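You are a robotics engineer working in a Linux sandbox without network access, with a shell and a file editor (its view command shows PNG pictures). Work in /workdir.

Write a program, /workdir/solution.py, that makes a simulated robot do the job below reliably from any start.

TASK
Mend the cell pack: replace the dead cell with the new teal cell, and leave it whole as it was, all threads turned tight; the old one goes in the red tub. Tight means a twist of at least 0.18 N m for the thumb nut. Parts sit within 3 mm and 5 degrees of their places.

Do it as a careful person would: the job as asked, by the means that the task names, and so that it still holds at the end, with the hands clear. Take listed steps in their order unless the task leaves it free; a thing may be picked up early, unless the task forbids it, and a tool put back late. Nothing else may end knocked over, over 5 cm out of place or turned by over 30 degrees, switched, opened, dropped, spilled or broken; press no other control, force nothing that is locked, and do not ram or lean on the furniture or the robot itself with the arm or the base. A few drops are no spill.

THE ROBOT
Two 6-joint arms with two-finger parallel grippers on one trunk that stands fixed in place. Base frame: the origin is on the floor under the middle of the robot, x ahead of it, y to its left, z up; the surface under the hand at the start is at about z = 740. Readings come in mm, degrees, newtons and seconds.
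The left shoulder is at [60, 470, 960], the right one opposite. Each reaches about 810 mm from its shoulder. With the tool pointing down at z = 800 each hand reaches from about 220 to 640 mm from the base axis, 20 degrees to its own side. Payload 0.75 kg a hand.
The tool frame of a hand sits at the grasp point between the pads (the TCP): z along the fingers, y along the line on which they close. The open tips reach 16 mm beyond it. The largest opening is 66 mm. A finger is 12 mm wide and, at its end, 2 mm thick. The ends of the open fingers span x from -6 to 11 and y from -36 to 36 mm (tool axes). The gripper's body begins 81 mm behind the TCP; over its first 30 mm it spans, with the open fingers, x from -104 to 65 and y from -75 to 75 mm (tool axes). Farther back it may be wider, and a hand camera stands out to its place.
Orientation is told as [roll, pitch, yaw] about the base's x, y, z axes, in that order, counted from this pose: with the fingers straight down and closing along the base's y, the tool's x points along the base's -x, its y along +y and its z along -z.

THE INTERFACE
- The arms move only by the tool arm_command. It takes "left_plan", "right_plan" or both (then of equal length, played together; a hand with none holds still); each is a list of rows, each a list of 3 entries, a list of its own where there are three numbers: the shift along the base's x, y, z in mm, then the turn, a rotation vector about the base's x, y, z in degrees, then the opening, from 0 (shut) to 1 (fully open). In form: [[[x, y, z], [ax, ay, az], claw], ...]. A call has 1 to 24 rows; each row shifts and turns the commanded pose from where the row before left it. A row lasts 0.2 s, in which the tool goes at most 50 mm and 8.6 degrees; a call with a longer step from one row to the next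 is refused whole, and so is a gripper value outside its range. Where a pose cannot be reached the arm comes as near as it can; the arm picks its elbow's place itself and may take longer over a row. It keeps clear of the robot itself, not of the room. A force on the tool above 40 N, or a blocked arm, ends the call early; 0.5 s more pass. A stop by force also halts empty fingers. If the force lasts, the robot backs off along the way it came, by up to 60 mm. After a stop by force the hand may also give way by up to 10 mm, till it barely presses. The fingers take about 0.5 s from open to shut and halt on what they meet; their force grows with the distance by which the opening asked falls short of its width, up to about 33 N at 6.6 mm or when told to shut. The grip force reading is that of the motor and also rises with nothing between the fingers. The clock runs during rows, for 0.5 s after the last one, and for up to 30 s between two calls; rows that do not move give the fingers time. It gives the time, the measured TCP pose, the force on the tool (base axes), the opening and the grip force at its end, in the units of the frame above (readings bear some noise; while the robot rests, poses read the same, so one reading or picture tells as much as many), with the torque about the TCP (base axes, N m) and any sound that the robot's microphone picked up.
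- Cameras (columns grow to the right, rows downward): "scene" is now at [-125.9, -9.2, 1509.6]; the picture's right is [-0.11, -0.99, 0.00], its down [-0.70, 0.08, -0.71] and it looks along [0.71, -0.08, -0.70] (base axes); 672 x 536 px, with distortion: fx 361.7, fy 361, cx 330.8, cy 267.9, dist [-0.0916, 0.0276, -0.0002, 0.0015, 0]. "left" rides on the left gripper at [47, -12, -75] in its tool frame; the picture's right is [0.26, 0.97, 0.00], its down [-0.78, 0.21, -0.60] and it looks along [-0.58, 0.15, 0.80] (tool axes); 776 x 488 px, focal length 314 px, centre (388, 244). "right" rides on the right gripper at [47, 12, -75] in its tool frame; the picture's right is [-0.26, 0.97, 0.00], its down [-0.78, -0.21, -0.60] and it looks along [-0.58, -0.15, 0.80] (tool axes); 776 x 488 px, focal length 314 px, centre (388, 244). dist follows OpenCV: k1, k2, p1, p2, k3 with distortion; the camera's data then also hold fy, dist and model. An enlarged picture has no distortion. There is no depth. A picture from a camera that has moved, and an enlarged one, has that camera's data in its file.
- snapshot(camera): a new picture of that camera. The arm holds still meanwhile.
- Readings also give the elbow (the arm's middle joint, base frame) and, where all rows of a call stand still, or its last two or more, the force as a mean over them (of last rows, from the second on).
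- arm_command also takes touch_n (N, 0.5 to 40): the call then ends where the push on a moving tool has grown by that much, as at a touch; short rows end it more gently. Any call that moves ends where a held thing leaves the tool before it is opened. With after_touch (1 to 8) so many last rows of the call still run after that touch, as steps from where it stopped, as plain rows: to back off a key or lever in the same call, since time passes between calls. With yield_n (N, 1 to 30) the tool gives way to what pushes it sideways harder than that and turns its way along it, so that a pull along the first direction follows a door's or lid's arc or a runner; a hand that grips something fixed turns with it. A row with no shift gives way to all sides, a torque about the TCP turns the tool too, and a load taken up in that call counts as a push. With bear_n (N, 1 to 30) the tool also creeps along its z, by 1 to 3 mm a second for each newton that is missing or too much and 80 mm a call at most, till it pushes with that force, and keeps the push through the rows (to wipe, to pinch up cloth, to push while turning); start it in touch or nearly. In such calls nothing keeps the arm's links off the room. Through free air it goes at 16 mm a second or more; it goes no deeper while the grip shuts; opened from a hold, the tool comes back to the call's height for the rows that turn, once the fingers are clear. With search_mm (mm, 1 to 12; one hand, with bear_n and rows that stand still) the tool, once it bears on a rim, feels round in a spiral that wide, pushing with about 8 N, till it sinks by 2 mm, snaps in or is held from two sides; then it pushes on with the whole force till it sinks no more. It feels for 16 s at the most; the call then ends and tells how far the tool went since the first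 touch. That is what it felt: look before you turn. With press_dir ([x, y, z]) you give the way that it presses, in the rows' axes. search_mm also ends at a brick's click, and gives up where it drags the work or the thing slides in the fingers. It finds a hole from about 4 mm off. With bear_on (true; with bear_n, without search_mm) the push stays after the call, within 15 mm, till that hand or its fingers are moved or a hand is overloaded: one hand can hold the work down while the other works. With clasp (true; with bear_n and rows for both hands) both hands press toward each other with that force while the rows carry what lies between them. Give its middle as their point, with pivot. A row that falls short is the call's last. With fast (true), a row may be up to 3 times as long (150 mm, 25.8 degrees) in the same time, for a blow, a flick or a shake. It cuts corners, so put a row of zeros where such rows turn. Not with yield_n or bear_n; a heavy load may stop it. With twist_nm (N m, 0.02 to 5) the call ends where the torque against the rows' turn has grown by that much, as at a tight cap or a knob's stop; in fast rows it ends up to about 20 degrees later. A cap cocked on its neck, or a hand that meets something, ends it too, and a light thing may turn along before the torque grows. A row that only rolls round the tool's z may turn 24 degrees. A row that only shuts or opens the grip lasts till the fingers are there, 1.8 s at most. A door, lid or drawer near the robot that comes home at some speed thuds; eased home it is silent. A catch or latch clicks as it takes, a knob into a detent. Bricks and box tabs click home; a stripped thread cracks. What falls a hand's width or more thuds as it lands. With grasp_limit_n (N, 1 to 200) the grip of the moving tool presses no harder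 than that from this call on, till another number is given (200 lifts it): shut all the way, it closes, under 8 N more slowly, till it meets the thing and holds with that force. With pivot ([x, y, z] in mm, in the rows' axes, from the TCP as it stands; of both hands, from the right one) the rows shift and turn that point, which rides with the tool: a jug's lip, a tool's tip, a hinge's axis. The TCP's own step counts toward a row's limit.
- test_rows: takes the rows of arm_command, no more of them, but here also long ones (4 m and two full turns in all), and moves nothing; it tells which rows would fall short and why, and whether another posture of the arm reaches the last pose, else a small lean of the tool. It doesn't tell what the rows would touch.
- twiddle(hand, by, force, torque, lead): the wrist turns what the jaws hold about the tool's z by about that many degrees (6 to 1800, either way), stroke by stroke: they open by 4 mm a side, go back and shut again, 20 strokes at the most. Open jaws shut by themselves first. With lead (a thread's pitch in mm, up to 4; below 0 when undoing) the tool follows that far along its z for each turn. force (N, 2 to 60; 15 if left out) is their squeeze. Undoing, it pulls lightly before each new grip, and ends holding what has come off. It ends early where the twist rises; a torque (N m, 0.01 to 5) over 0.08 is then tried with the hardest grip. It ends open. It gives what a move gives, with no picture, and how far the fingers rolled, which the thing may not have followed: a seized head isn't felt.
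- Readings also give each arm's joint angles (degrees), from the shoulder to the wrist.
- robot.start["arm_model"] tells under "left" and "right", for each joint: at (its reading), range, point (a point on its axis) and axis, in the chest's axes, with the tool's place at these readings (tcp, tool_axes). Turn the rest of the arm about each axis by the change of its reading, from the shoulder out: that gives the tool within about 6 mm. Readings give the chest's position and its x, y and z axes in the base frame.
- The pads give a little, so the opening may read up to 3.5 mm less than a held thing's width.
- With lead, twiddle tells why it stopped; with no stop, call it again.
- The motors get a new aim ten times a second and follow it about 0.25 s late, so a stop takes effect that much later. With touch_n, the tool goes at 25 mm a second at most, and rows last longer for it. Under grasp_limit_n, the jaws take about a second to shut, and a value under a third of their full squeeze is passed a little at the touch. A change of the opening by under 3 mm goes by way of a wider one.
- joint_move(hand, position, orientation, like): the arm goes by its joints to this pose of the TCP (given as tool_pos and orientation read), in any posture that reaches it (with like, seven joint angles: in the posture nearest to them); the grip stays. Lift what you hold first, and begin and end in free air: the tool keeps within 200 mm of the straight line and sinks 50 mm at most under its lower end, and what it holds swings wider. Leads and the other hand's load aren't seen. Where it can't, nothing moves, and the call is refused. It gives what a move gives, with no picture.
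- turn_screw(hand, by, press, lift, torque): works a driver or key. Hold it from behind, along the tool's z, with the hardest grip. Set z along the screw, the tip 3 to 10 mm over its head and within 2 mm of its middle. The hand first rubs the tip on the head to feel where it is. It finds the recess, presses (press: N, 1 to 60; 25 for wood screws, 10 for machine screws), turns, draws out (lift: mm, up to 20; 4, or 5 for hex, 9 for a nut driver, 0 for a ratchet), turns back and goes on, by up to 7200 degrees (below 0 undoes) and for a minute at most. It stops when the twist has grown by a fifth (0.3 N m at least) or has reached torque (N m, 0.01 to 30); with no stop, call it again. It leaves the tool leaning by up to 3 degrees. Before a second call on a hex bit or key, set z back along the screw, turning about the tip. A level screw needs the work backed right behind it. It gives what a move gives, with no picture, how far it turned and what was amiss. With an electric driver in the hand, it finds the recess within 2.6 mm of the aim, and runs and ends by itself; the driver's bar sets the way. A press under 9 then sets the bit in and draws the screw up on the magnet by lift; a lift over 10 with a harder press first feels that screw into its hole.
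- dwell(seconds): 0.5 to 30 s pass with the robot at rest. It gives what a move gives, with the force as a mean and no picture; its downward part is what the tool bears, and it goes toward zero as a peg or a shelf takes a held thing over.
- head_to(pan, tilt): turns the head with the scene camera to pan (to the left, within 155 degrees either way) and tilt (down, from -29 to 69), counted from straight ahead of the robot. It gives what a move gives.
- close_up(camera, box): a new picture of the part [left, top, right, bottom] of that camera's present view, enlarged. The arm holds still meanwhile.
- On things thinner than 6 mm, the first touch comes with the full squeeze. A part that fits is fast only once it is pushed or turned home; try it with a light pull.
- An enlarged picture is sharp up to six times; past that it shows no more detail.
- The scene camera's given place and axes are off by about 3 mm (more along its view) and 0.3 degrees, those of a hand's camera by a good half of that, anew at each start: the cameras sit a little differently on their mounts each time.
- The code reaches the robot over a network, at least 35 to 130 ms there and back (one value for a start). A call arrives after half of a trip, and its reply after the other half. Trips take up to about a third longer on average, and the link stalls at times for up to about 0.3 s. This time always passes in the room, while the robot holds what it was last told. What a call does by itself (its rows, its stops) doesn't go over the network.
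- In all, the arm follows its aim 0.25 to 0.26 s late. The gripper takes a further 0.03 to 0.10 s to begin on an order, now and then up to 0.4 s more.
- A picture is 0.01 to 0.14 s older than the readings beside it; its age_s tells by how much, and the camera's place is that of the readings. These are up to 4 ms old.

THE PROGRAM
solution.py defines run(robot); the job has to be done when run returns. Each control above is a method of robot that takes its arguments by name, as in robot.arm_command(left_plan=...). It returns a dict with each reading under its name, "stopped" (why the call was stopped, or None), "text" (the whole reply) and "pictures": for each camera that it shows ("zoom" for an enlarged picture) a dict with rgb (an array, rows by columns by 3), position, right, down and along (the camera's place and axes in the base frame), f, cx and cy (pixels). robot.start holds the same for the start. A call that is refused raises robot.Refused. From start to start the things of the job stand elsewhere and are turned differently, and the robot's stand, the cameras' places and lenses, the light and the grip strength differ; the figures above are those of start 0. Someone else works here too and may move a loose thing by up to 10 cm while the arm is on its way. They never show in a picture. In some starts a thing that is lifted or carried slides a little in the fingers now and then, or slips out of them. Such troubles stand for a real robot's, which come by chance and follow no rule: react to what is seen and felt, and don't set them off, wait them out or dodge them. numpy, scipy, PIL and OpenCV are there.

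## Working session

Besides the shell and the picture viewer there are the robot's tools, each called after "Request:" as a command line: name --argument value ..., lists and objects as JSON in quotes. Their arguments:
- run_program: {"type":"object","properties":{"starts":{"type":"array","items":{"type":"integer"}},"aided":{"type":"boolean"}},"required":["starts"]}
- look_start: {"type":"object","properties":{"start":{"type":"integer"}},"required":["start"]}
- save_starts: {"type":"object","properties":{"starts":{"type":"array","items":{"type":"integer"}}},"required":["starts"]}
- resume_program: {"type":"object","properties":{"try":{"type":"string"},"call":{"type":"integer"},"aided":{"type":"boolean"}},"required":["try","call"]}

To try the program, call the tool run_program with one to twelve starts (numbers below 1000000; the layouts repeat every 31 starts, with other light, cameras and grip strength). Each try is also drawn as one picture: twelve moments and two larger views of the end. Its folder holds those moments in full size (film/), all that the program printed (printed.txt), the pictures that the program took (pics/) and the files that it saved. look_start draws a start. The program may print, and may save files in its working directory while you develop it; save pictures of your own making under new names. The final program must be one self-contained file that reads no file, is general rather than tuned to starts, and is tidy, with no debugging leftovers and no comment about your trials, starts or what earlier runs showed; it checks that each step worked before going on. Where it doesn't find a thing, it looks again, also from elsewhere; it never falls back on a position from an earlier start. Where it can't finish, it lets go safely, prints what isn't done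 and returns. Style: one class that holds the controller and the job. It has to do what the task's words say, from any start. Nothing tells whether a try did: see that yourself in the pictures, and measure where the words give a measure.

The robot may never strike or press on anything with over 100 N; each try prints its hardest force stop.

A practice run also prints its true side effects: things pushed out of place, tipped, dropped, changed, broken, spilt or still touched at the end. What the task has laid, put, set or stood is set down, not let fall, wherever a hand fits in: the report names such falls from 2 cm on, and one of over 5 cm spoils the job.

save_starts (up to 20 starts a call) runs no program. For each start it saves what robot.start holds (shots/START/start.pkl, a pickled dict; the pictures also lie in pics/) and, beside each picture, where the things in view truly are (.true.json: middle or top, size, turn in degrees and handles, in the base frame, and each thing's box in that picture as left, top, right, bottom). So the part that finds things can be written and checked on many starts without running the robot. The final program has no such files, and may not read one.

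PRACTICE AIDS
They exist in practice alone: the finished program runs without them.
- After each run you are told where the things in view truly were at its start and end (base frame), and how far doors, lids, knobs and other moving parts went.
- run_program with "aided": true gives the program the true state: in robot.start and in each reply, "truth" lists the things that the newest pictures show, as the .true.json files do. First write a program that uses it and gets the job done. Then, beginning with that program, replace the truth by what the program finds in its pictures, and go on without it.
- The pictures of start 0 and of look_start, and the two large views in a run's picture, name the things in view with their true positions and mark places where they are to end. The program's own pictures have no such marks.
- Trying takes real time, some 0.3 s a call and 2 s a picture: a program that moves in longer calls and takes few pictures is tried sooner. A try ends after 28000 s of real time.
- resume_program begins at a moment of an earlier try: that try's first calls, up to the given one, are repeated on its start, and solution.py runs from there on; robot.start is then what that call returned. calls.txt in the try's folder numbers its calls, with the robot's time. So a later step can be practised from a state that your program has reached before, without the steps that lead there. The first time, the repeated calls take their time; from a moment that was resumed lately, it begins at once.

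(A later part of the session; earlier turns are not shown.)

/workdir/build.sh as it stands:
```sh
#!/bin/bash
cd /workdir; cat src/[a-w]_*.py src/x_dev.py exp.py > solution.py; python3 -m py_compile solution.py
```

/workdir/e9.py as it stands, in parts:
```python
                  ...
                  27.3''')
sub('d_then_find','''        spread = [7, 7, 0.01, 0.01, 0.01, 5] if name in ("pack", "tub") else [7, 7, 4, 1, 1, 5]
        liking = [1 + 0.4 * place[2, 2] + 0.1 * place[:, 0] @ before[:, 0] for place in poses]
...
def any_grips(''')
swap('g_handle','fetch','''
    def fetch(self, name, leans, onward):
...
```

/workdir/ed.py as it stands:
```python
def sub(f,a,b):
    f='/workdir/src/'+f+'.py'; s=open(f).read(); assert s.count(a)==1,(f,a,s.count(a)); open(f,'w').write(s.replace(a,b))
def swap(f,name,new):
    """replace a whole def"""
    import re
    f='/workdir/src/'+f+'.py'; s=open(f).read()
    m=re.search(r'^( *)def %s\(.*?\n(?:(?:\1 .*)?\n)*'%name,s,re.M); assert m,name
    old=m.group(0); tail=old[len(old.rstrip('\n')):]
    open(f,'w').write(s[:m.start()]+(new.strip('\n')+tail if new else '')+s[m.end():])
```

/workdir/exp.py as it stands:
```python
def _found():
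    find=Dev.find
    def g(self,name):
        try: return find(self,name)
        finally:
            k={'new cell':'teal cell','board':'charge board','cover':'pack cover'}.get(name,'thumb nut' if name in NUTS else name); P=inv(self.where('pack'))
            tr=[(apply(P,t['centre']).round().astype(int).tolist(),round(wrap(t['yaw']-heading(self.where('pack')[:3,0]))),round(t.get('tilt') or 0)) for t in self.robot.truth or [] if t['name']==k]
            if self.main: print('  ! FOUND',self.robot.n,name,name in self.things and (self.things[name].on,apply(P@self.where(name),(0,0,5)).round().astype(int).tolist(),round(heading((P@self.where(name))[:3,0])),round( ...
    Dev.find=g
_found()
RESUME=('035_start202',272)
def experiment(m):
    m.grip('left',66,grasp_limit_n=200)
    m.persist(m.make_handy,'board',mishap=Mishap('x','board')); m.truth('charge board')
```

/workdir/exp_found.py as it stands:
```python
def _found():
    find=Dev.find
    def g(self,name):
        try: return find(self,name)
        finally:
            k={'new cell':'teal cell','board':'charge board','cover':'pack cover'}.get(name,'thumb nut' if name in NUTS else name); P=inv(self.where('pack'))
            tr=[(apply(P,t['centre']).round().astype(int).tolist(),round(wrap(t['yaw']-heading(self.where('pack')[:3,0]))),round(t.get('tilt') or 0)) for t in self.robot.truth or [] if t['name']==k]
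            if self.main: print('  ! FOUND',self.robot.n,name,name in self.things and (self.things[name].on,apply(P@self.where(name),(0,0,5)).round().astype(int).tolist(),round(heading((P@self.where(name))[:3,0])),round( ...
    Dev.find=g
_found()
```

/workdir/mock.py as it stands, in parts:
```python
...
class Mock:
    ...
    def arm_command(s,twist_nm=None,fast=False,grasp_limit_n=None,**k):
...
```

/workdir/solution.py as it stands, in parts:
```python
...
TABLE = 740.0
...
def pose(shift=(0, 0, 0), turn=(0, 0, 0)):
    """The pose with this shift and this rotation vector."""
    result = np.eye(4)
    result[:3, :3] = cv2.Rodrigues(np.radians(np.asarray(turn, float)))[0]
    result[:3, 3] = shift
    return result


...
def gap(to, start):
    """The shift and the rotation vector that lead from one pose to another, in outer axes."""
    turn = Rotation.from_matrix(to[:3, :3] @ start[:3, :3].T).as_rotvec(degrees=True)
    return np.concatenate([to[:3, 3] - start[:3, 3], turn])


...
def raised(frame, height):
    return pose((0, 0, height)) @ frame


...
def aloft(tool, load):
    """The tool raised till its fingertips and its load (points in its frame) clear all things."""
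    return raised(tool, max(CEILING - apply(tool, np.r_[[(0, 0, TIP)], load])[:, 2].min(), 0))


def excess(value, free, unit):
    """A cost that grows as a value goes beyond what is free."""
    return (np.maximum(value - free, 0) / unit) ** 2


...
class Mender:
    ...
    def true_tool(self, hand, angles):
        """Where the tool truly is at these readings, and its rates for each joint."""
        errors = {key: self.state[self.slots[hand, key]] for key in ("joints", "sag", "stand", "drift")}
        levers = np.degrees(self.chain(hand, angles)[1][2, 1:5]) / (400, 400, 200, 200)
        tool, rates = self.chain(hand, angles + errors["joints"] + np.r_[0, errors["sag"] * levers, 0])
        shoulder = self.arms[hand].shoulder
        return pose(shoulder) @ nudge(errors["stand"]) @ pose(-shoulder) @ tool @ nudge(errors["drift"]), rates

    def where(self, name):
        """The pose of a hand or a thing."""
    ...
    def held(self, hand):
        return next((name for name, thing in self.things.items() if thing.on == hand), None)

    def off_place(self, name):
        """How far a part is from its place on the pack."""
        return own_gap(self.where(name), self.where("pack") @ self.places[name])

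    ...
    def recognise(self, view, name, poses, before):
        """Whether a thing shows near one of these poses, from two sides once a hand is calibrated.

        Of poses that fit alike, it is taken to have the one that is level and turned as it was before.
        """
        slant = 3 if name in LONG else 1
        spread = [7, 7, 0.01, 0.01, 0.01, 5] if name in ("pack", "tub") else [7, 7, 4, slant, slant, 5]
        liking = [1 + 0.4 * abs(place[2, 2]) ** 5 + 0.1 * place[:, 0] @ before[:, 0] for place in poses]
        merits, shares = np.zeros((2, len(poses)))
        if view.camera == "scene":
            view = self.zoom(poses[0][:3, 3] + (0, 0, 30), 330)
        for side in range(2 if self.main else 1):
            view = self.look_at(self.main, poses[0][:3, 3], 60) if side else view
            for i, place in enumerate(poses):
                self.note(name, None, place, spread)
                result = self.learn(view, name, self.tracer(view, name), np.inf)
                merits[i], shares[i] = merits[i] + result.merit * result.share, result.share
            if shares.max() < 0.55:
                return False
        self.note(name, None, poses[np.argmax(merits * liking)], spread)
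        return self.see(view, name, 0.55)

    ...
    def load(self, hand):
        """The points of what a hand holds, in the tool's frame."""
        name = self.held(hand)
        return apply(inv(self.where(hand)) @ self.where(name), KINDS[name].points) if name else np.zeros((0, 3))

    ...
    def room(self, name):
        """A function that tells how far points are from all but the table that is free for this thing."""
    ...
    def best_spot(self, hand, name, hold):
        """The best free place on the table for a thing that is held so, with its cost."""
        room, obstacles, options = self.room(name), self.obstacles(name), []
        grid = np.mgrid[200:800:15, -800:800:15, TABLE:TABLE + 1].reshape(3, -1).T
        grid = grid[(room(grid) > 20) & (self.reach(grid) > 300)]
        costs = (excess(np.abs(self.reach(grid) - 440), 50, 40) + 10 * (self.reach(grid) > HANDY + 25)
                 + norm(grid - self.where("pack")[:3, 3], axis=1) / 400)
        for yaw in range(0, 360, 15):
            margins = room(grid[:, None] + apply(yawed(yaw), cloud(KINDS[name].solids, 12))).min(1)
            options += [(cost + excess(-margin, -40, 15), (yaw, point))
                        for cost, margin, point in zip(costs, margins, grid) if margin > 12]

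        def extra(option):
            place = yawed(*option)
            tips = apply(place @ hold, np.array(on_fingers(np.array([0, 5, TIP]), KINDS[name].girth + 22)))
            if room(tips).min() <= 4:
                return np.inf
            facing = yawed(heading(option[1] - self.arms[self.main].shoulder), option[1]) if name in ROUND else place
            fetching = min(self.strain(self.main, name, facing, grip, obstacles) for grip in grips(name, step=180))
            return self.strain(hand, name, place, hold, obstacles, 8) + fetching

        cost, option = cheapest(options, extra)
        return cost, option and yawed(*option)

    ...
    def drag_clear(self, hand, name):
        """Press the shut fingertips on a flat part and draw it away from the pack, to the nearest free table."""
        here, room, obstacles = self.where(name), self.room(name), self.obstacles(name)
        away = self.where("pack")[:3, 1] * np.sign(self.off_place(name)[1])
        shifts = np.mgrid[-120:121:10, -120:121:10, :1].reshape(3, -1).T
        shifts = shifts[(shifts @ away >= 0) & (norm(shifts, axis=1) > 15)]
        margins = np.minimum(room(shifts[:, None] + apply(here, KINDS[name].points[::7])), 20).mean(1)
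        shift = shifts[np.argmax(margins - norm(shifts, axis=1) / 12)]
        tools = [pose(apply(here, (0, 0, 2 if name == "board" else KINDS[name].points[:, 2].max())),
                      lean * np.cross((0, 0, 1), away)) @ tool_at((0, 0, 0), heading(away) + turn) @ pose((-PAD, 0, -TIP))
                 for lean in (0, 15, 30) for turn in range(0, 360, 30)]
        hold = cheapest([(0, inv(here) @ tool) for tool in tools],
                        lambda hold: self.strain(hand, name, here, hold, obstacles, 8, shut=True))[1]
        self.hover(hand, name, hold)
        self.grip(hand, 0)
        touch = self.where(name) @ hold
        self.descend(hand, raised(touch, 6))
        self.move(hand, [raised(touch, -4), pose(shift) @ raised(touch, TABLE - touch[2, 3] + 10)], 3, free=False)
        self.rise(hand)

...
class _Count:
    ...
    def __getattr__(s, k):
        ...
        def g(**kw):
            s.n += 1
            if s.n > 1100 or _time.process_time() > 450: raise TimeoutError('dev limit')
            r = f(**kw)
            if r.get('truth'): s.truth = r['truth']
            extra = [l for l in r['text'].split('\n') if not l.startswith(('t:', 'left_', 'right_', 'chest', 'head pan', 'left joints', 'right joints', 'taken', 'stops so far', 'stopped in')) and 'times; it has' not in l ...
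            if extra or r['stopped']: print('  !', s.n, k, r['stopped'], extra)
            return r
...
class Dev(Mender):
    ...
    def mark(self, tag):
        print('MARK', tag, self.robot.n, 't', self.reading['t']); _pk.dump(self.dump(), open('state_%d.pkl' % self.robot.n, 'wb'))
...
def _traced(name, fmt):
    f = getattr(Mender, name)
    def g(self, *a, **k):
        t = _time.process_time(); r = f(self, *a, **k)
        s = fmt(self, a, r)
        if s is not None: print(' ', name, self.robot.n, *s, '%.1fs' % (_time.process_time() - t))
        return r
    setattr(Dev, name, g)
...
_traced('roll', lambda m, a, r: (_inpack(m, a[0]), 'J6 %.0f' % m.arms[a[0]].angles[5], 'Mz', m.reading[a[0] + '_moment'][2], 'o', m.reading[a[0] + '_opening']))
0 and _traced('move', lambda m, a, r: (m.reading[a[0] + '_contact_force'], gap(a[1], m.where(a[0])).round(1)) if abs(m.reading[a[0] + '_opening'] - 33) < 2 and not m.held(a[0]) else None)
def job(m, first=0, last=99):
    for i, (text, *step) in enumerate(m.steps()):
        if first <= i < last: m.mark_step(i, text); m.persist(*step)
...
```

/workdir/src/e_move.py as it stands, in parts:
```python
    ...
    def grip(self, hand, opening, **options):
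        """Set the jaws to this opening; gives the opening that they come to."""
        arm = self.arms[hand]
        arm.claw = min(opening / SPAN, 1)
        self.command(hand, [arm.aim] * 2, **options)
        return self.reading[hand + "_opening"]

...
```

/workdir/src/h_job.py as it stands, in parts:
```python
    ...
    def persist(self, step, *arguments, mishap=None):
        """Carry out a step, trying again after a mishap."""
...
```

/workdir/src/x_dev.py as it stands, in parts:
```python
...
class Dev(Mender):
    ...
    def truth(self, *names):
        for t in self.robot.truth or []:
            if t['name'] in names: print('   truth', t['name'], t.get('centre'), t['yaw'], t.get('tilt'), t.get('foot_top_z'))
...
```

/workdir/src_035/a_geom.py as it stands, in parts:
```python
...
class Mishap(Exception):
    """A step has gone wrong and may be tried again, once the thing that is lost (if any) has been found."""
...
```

View /workdir/runs/036_start202/film.png

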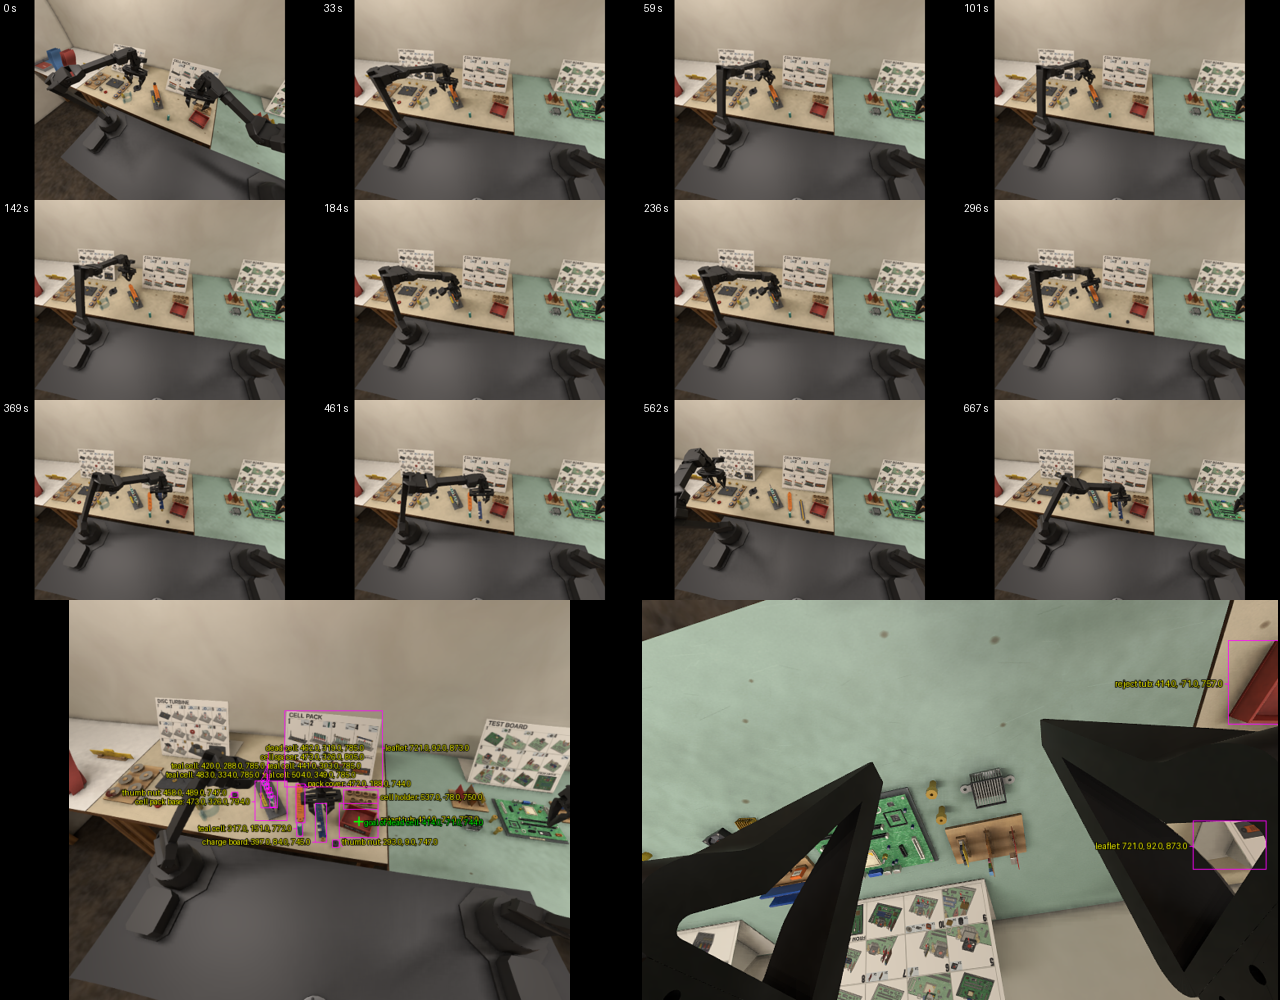

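```bash
cd /workdir && cat exp_found.py > exp.py; cat >> exp.py <<'E'
class _R(tuple): pass
RESUME=None
_CASES={'210':('032_start210',324),'201':('032_start201',201),'208':('032_start208',262),'107':('035_start107',410)}
RESUME=_CASES[_os.getcwd().split('start')[-1].split('/')[0]] if 'start' in _os.getcwd() else None
def experiment(m):
    m.grip('left',66,grasp_limit_n=200)
    m.persist(m.make_handy,'board',mishap=Mishap('x','board')); m.truth('charge board')
E
./build.sh
```

```text
(no output)
```

Request:
resume_program --try "032_start210" --call 324 --aided true

```text
start 210: the program ran to its end; ended at 850 s after 66 calls; force stops 0; side effects: none; picture: runs/037_start210/film.png
truly, at the start (base frame, mm): cell pack base middle [557.0, 221.0, 794.0], turned -52.0 degrees; teal cell middle [517.0, 272.0, 785.0], turned -52.0 degrees; teal cell middle [533.0, 251.0, 785.0], turned -52.0 degrees; teal cell middle [549.0, 231.0, 785.0], turned -52.0 degrees; teal cell middle [516.0, -143.0, 772.0], turned -173.0 degrees; teal cell middle [581.0, 190.0, 785.0], turned -52.0 degrees; teal cell middle [597.0, 169.0, 785.0], turned -52.0 degrees; cell spacer middle [557.0, 221.0, 805.0], turned -52.0 degrees; charge board middle [557.0, 220.0, 823.0], turned -52.0 degrees; pack cover middle [557.0, 221.0, 832.0], turned -52.0 degrees; thumb nut middle [498.0, 296.0, 844.0], turned -52.0 degrees; thumb nut middle [616.0, 145.0, 844.0], turned -52.0 degrees; dead cell middle [565.0, 210.0, 785.0], turned -52.0 degrees; red tub top [432.0, -78.0, 744.0], turned -90.0 degrees; reject tub middle [432.0, -78.0, 757.0], turned -90.0 degrees; cell holder middle [587.0, -78.0, 750.0], turned -90.0 degrees
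truly, at the end (base frame, mm): cell pack base middle [460.0, 280.0, 794.0], turned -52.0 degrees; teal cell middle [420.0, 331.0, 785.0], turned -52.0 degrees; teal cell middle [436.0, 310.0, 785.0], turned -52.0 degrees; teal cell middle [452.0, 290.0, 785.0], turned -52.0 degrees; teal cell middle [468.0, 270.0, 785.0], turned -44.0 degrees; teal cell middle [484.0, 249.0, 785.0], turned -52.0 degrees; teal cell middle [500.0, 229.0, 785.0], turned -52.0 degrees; cell spacer middle [460.0, 279.0, 805.0], turned -52.0 degrees; charge board middle [395.0, 191.0, 745.0], turned -60.0 degrees; pack cover middle [546.0, 385.0, 744.0], turned -30.0 degrees; thumb nut middle [543.0, 464.0, 747.0], turned -118.0 degrees; thumb nut middle [533.0, 301.0, 747.0], turned -106.0 degrees; dead cell middle [433.0, -99.0, 753.0], turned -5.0 degrees; red tub top [432.0, -78.0, 744.0], turned -90.0 degrees; reject tub middle [432.0, -78.0, 757.0], turned -90.0 degrees; cell holder middle [587.0, -78.0, 750.0], turned -90.0 degrees
```

Request:
resume_program --try "032_start201" --call 201 --aided true

```text
start 201: the program ran to its end; ended at 746 s after 117 calls; force stops 0; side effects: none; picture: runs/038_start201/film.png
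truly, at the start (base frame, mm): cell pack base middle [453.0, 52.0, 794.0], turned -89.0 degrees; teal cell middle [451.0, 117.0, 785.0], turned -89.0 degrees; teal cell middle [452.0, 91.0, 785.0], turned -89.0 degrees; teal cell middle [452.0, 65.0, 785.0], turned -89.0 degrees; teal cell middle [565.0, -54.0, 772.0], turned 152.0 degrees; teal cell middle [454.0, 13.0, 785.0], turned -89.0 degrees; teal cell middle [454.0, -13.0, 785.0], turned -89.0 degrees; cell spacer middle [453.0, 52.0, 805.0], turned -89.0 degrees; charge board middle [452.0, 52.0, 823.0], turned -89.0 degrees; pack cover middle [453.0, 52.0, 832.0], turned -89.0 degrees; thumb nut middle [451.0, 148.0, 844.0], turned -89.0 degrees; thumb nut middle [455.0, -44.0, 844.0], turned -89.0 degrees; dead cell middle [453.0, 39.0, 785.0], turned -89.0 degrees; red tub top [382.0, -228.0, 744.0], turned -90.0 degrees; reject tub middle [382.0, -228.0, 757.0], turned -90.0 degrees; turbine casing middle [362.0, 425.0, 762.0], turned 180.0 degrees
truly, at the end (base frame, mm): cell pack base middle [373.0, 139.0, 794.0], turned -88.0 degrees; teal cell middle [370.0, 204.0, 785.0], turned -88.0 degrees; teal cell middle [371.0, 178.0, 785.0], turned -88.0 degrees; teal cell middle [372.0, 152.0, 785.0], turned -88.0 degrees; teal cell middle [374.0, 100.0, 785.0], turned -88.0 degrees; teal cell middle [375.0, 74.0, 785.0], turned -88.0 degrees; cell spacer middle [373.0, 139.0, 805.0], turned -88.0 degrees; charge board middle [314.0, 129.0, 745.0], turned -88.0 degrees; pack cover middle [487.0, 265.0, 744.0], turned -45.0 degrees; thumb nut middle [547.0, 293.0, 747.0], turned -143.0 degrees; thumb nut middle [487.0, 142.0, 747.0], turned -95.0 degrees; dead cell middle [373.0, 126.0, 785.0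], turned -87.0 degrees; red tub top [382.0, -228.0, 744.0], turned -90.0 degrees; turbine casing middle [362.0, 425.0, 762.0], turned 180.0 degrees; turbine cover middle [527.0, 415.0, 751.0], turned 0.0 degrees; spacer ring middle [337.0, 532.0, 760.0], turned -90.0 degrees
EXC RuntimeError('the board cannot be gripped where it is')
```

```bash
cd /workdir && cat > lq <<'E'
#!/bin/bash
# condensed log: repeated fits of one call on one line
./lg $1 | awk '$1=="fit"{ if($2==c){ if(n==0)printf " |"; n++; for(i=5;i<=NF;i++) if($i ~ /^[01]\.[0-9][0-9]$/){printf " %s/%s", $(i-1), $i; break}; next} c=$2; n=0} {printf "\n%s", $0} END{print ""}' | grep -v "^ settle"
E
chmod +x lq; ./lq 37; ./lq 38
```

```text
 fit 327 left pack 391 0.88 [0.1 0.3 0.1 0. 0. 0.1] | 34/0.53
 fit 332 scene board 45 0.55 [1.9 3.9 -0.7 -1. 1.2 -0.5] | 80/0.72 54/0.55 33/0.44 29/0.40 80/0.68 65/0.44 22/0.38 26/0.39 63/0.45 44/0.43 37/0.42
 fit 334 left board 23 0.53 [2.7 2.5 0.5 0. -0.7 0.6] | 35/0.68 24/0.48 27/0.49 19/0.45 47/0.67 11/0.27 11/0.26 20/0.44 14/0.31 28/0.41 25/0.41 35/0.68
 find 334 board (None, '[415. 248. 741.] yaw -48 lean 0') 17.7s
 ! FOUND 334 board (None, [-3, -55, 6], 4, 0) true [([-3, -56, 7], 4, 20)]
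 fit 336 left board 69 0.69 [0.8 0. 0.8 0.5 -0.7 -0.2]
 fit 339 left board 29 0.61 [0.2 -0.6 0.1 0. -0.1 -0.1]
 fit 341 left board 30 0.44 [0.4 -0.2 0.1 -0.3 -0.1 0.1]
 fit 342 scene board 18 0.54 [-0. -1.6 -1.2 0.2 -0.1 0.]
 descend 345 left [413. 242. 764.] yaw -52 lean 15 [39. 32. 107. -22. 40. 4.] 0.0s
 drag_clear 347 [2.2 -77.2 153.6] [401. 230. 894.] yaw -52 lean 16 2.9s
the board cannot be gripped where it is; trying again
 fit 351 left pack 390 0.89 [-0.1 0.3 -0. 0. 0. 0.1] | 39/0.57
 fit 356 scene board 121 0.76 [0.5 -0.4 0.2 -1.6 -0.1 -0.2] | 166/0.87 83/0.64 53/0.53 31/0.39 111/0.73 48/0.36 68/0.54 74/0.56 47/0.37 53/0.38 54/0.39
 fit 358 left board 40 0.59 [1.3 1.8 0.9 -1.7 0.5 -0.5] | 75/0.83 35/0.55 27/0.48 12/0.33 57/0.69 24/0.39 38/0.44 42/0.50 20/0.35 25/0.35 49/0.60 75/0.83
 find 358 board (None, '[406. 239. 741.] yaw -49 lean 2') 20.2s
 ! FOUND 358 board (None, [-2, -67, 6], 3, 2) true [([-1, -68, 5], 3, 0)]
 fit 360 left board 122 0.83 [0.5 0. -0.5 -0.3 0.3 0.]
 best_spot 360 left board 0.4 [395. 190. 740.] yaw -60 lean 0 0.6s
 fit 363 left board 88 0.87 [-0. -0.2 -0.1 -0.1 0. 0.1]
 fit 365 left board 147 0.86 [0.2 0.2 -0.4 -0.2 -0.1 -0.1]
 descend 376 left [407. 236. 757.] yaw -48 lean 6 [33. 31. 110. 2. 33. -15.] 0.2s
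 fit 378 left board 164 0.88 [0.8 -4.2 0.1 1. -0.2 -0.1]
 seize 378 27.3 33.2 4.1s
 fit 380 left board 186 0.96 [0.3 0. 0. 0.2 -0.1 0.]
 best_spot 380 left board 0.3 [395. 190. 740.] yaw -60 lean 0 0.6s
 fit 383 left board 188 0.94 [0.1 -0. -0.2 0.1 -0.1 0.]
 fit 390 left board 159 0.90 [-0.5 0.1 -0.1 0. 0. 0.]
 truth charge board [395.0, 191.0, 745.0] -60.0 0 [740.0, 750.0]
MARK end 390 t 850.3
cpu 54.179396526

 fit 204 left pack 261 0.80 [-0. 0.4 0.1 0. 0. -0.] | 12/0.36
 fit 209 scene board 7 0.29 [1. -17.1 4.6 0.5 -0.2 -0.9] | 4/0.20 4/0.14 23/0.40 19/0.37 5/0.16 50/0.40 26/0.31 26/0.30 43/0.38 28/0.29 19/0.27
 fit 213 scene board 51 0.76 [-1.7 8. -2.2 -0.6 -0.4 -1.4] | 8/0.30 61/0.49 33/0.49 44/0.66 12/0.26 101/0.61 62/0.51 78/0.58 70/0.49 62/0.51 49/0.39
 fit 215 left board 1 0.09 [-0.4 4.1 -1.2 -0.1 -0.2 0.1] | 2/0.20 40/0.59 18/0.53 22/0.57 35/0.52 130/0.88 71/0.64 70/0.62 126/0.85 122/0.72 132/0.76 130/0.88
 find 215 board (None, '[330. 133. 756.] yaw -81 lean 22') 29.3s
 ! FOUND 215 board (None, [5, -41, 12], -173, 158) true [([4, -40, 12], 6, 156)]
 fit 217 left board 236 0.95 [0.5 0.2 -0.1 0.1 -0.8 0.1]
 fit 220 left board 170 0.99 [-0.3 -1.2 -0.7 -0.6 -0.7 0.1]
 fit 222 left board 241 0.94 [-0.3 0. -0. -1. -0.7 -0.1]
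 descend 225 left [325. 131. 775.] yaw -88 lean 17 [58. 29. 109. -24. 35. -4.] 0.0s
 ! 226 arm_command None ['heard: thud']
 drag_clear 227 [0.4 -77.4 148.8] [295. 136. 889.] yaw -88 lean 17 0.7s
the board cannot be gripped where it is; trying again
 fit 231 left pack 266 0.80 [-0.1 0.2 -0. 0. 0. 0.] | 13/0.36
 fit 236 scene board 53 0.77 [3.4 8.5 -2.2 -0.5 -0.4 -1.] | 14/0.35 59/0.50 32/0.48 45/0.69 8/0.20 104/0.62 69/0.53 92/0.67 76/0.52 82/0.50 99/0.58
 fit 238 left board 1 0.10 [2.4 1. -0. -0.1 -0.2 -0.3] | 2/0.33 23/0.46 28/0.70 25/0.63 25/0.46 111/0.83 75/0.73 71/0.68 103/0.79 119/0.72 121/0.76 111/0.83
 find 238 board (None, '[332. 130. 756.] yaw -80 lean 22') 18.2s
 ! FOUND 238 board (None, [8, -39, 11], -172, 158) true [([6, -38, 12], 7, 156)]
 fit 240 left board 230 0.94 [0.7 -0.3 -0.6 0.3 -1.5 0.]
 fit 243 left board 173 0.99 [-0.1 -0.3 -0.1 -1.3 -0.5 0.1]
 fit 245 left board 281 0.95 [0. -0.3 -0.3 -0.9 -0.6 -0.2]
 descend 248 left [332. 129. 777.] yaw -58 lean 2 [51. 32. 101. -0. 45. 1.] 0.0s
 drag_clear 250 [2.2 -68.8 150.4] [303. 135. 890.] yaw -59 lean 4 0.8s
the board cannot be gripped where it is; trying again
 fit 254 left pack 272 0.80 [-0.2 -0.1 -0.1 -0. 0. -0.] | 13/0.34
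 fit 259 scene board 53 0.79 [3.2 8.9 -2.4 -0.5 -0.4 -0.3] | 14/0.37 7/0.22 25/0.45 43/0.66 8/0.20 102/0.62 63/0.50 84/0.62 71/0.51 77/0.49 80/0.51
 fit 261 left board 1 0.11 [1.9 2.8 0.4 -0.1 -0.4 -2.9] | 0/0.09 22/0.44 25/0.71 26/0.66 18/0.42 112/0.84 63/0.61 72/0.70 102/0.80 116/0.73 119/0.76 112/0.84
 find 261 board (None, '[332. 130. 756.] yaw -80 lean 22') 19.4s
 ! FOUND 261 board (None, [8, -39, 11], -172, 158) true [([7, -39, 12], 7, 156)]
 fit 263 left board 224 0.93 [1. -0.3 -0.6 0.2 -1.5 0.1]
 fit 266 left board 170 0.98 [-0.4 -0.3 -0.3 -1.3 -0.6 0.]
 fit 268 left board 279 0.93 [0.1 -0.2 -0.2 -0.9 -0.6 -0.2]
 descend 270 left [331. 128. 778.] yaw -58 lean 2 [51. 32. 100. 0. 45. 1.] 0.0s
 drag_clear 272 [3.8 -68.2 152.] [304. 133. 892.] yaw -58 lean 4 0.7s
the board cannot be gripped where it is; trying again
 fit 276 left pack 270 0.80 [0.1 -0. 0. -0. 0. -0.] | 13/0.32
 fit 281 scene board 50 0.75 [3.2 7.9 -2.3 -0.3 -0.4 -1.3] | 47/0.69 6/0.17 20/0.42 44/0.65 13/0.30 93/0.61 61/0.49 76/0.59 74/0.52 108/0.57 91/0.53
 fit 283 left board 2 0.18 [1.9 2.4 0.3 -0.1 -0.3 2.4] | 2/0.18 24/0.49 13/0.53 23/0.56 30/0.56 120/0.88 68/0.63 70/0.66 110/0.83 119/0.75 116/0.75 119/0.75
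 find 283 board (None, '[332. 128. 754.] yaw -79 lean 2') 20.4s
 ! FOUND 283 board (None, [11, -40, 9], -171, 178) true [([8, -39, 12], 8, 156)]
 fit 285 left board 135 0.72 [-0.5 -0.6 -0.3 -2. -0. 0.3]
 fit 288 left board 114 0.69 [0.4 -0.4 -0.7 -1.5 0. 0.4]
 fit 290 left board 99 0.56 [0.3 0. -0.3 -0.4 -0.6 -0.4]
 descend 292 left [333. 127. 776.] yaw -28 lean 2 [51. 33. 99. -0. 46. 31.] 0.0s
 drag_clear 294 [9.9 -62.1 151.6] [310. 127. 892.] yaw -28 lean 4 2.7s
the board cannot be gripped where it is; trying again
 fit 298 left pack 314 0.87 [-0.1 0.1 -0. 0. 0. -0.] | 11/0.33
 fit 303 scene board 36 0.43 [-0.9 2.7 -1.9 -0.1 0.3 -0.2] | 43/0.52 106/0.73 108/0.68 33/0.41 81/0.63 73/0.48 172/0.77 181/0.77 74/0.50 183/0.78 177/0.78
 fit 305 left board 30 0.63 [-0. 2. 0.3 0.1 -0.4 0.3] | 29/0.58 32/0.64 21/0.41 21/0.45 21/0.48 125/0.87 73/0.66 37/0.46 121/0.85 135/0.90 138/0.93 135/0.90
 find 305 board (None, '[314. 130. 750.] yaw -88 lean 0') 19.8s
 ! FOUND 305 board (None, [7, -58, 5], -180, 180) true [([8, -58, 5], 0, 180)]
 fit 307 left board 151 0.91 [-0.5 -0.5 -0.5 -0.5 0.1 -0.]
the board cannot be gripped where it is; trying again
 fit 309 left pack 317 0.88 [0.2 -0. 0. -0. 0. -0.1] | 12/0.32
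 fit 314 scene board 36 0.43 [-0.9 2.7 -1.9 -0.1 0.3 -0.2] | 42/0.51 107/0.73 5/0.20 33/0.41 82/0.63 74/0.49 169/0.76 184/0.77 74/0.50 179/0.77 174/0.78
 fit 316 left board 38 0.72 [-0.2 2.5 0.5 0.1 -0.4 0.4] | 33/0.65 33/0.65 21/0.41 20/0.44 24/0.54 115/0.84 77/0.67 61/0.54 116/0.82 125/0.86 131/0.90 125/0.86
 find 316 board (None, '[314. 130. 750.] yaw -88 lean 0') 20.3s
 ! FOUND 316 board (None, [8, -59, 5], -180, 180) true [([8, -58, 5], 0, 180)]
 fit 318 left board 151 0.92 [-0.2 -0.2 -0.5 -0.6 -0. 0.]
the board cannot be gripped where it is; trying again
Traceback (most recent call last):
 File "solution.py", line 1864, in run
 try: experiment(m)
 ~~~~~~~~~~^^^
 File "solution.py", line 1884, in experiment
 m.persist(m.make_handy,'board',mishap=Mishap('x','board')); m.truth('charge board')
 ~~~~~~~~~^^^^^^^^^^^^^^^^^^^^^^^^^^^^^^^^^^^^^^^^^^^^^^^^^
 File "solution.py", line 1710, in persist
 raise RuntimeError(str(mishap))
RuntimeError: the board cannot be gripped where it is
MARK end 318 t 745.7
cpu 146.067647629
```

```bash
cd /workdir && python3 - <<'E'
from ed import *
sub('d_then_find','abs(place[2, 2]) ** 5','abs(place[2, 2])')
sub('g_handle','''[raised(touch, -4), pose(shift) @ raised(touch, TABLE - touch[2, 3] + 10)], 3''','''[raised(touch, -8), pose(shift) @ raised(touch, -11)], 3''')
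sub('g_handle','''(norm(shifts, axis=1) > 15)''','''(norm(shifts, axis=1) > 25)''')
sub('f_plan','''            options += [(cost + excess(-margin, -40, 15), (yaw, point))''','''            options += [(cost + excess(-margin, -wanted, 0.375 * wanted), (yaw, point))''')
sub('f_plan','''        for yaw in range(0, 360, 15):
            margins = room(''','''        wanted = 70 if "cell" in name else 40
        for yaw in range(0, 360, 15):
            margins = room(''')
sub('x_dev','s.n > 1100 or _time.process_time() > 450','s.n > 1100 or _time.process_time() > 900')
sub('x_dev',"0 and _traced('move', lambda m, a, r: (m.reading[a[0] + '_contact_force'], gap(a[1], m.where(a[0])).round(1)) if abs(m.reading[a[0] + '_opening'] - 33) < 2 and not m.held(a[0]) else None)",
"_traced('move', lambda m, a, r: (m.reading[a[0] + '_contact_force'], gap(a[1][-1], m.where(a[0])).round(1), gap(a[1][-1], a[1][0])[:2].round()) if isinstance(a[1], list) else None)")
E
cat exp_found.py > exp.py; cat > exp_loop.py <<'E'
RESUME=None
def experiment(m):
    rng=np.random.default_rng(int(abs(m.robot.start['left_tool_pos'][0])*10+abs(m.robot.start['right_tool_pos'][1])*1000)+SEED)
    follow=Dev.follow; st={}
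    def f(self,hand,path,free=True,**o):
        name=self.held(hand)
        if name=='board' and 'at' in st:
            st.setdefault('p',self.where(hand)[:3,3])
            for i,q in enumerate(path):
                T=self.true_tool(hand,q)[0]; d=T[:3,3]-st['p']
                up=aloft(T,self.load(hand))[2,3]-st['p'][2]
                if d[2]/max(up,1)+norm(d[:2])/100>st['at']:
                    st.clear(); follow(self,hand,path[:i+1],free,**o)
                    print('  ! DROP',self.robot.n,self.off_place(name).round())
                    self.robot.arm_command(**{hand+'_plan':[[[0,0,0],[0,0,0],(self.reading[hand+'_opening']+4)/66]]*5})
                    self.grip(hand,0); print('  ! no drop'); path=path[i:]; break
        return follow(self,hand,path,free,**o)
    Dev.follow=f
    job(m,0,7)
    for k in range(NLOOP):
        st.clear(); st['at']=float(rng.uniform(.6,1.5))
        m.mark('off'); m.persist(m.take_off,'board'); st.clear()
        if k<NLOOP-1: m.mark('on'); m.persist(m.put_on,'board')
        m.truth('charge board')
E
cat exp_loop.py >> exp.py; echo "SEED=0; NLOOP=4" >> exp.py; ./build.sh; sed -i 's/NLOOP=4/NLOOP=2/' solution.py; time OMP_NUM_THREADS=1 python3 mock.py 1; grep -v "fit\|settle\|roll" /tmp/mock1/log.txt | tail -32 | cut -c1-150; ./build.sh
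```

```text
EXC RuntimeError('the board is nowhere to be seen')
{'new cell': (None, np.float64(237.2)), 'board': (None, np.float64(80.1)), 'cover': (None, np.float64(170.1)), 'first nut': (None, np.float64(287.0)), 'second nut': (None, np.float64(204.8)), 'dead cell': ('pack', np.float64(0.0))} [-311.47   62.32   13.  ] {'first nut': np.float64(6.5), 'second nut': np.float64(6.5)}
  best_spot 55 right new cell 1.6 [365.  85. 740.] yaw -135 lean 0 0.3s
MARK 4 take off the first nut 64 t 57.20000000000027
  descend 72 left [466. 389. 859.] yaw -175 lean 0 [  11.   21.  102.   -0.   57. -164.] 0.0s
  descend 88 left [466. 389. 862.] yaw -175 lean 0 [  11.   20.  102.   -0.   58. -164.] 0.0s
  best_spot 102 left first nut 1.0 [350. 145. 740.] yaw -75 lean 0 0.2s
MARK 5 take off the second nut 111 t 145.80000000000027
  descend 118 left [516. 203. 859.] yaw -194 lean 0 [  30.   41.   66.    0.   73. -164.] 0.0s
  descend 134 left [515. 203. 862.] yaw -194 lean 0 [  30.   40.   66.    0.   73. -164.] 0.0s
  best_spot 148 left second nut 2.1 [335. 205. 740.] yaw 0 lean 0 1.2s
MARK 6 take off the cover 157 t 228.79999999999555
  descend 162 left [491. 296. 847.] yaw -75 lean 0 [ 22.  30.  89.  -0.  62. -53.] 0.0s
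  seize 163 33 0.1 1.4s
  best_spot 166 left cover 0.6 [410. 175. 740.] yaw -75 lean 0 0.8s
MARK off 175 t 244.99999999999463
  descend 182 left [491. 296. 834.] yaw -75 lean 0 [ 22.  31.  89.  -0.  60. -53.] 0.0s
  seize 183 27.3 0.1 2.5s
  best_spot 186 left board 1.3 [575. 370. 740.] yaw -75 lean 0 0.6s
  ! DROP 187 [-6. 18. 58.  0.  0.  0.]
MOCK fall board 135.88296879051563
the board has slipped from the fingers; trying again
  ! FOUND 225 board ('pack', [0, 0, 83], 0, 0) true []
Traceback (most recent call last):
  File "<string>", line 1865, in run
  File "<string>", line 1900, in experiment
  File "<string>", line 1706, in persist
  File "<string>", line 1719, in recover
  File "<string>", line 1872, in g
  File "<string>", line 1831, in g
  File "<string>", line 871, in find
RuntimeError: the board is nowhere to be seen
MARK end 225 t 288.99999999999216
cpu 95.699417334
real	1m35.603s
user	1m28.849s
sys	0m6.912s
```

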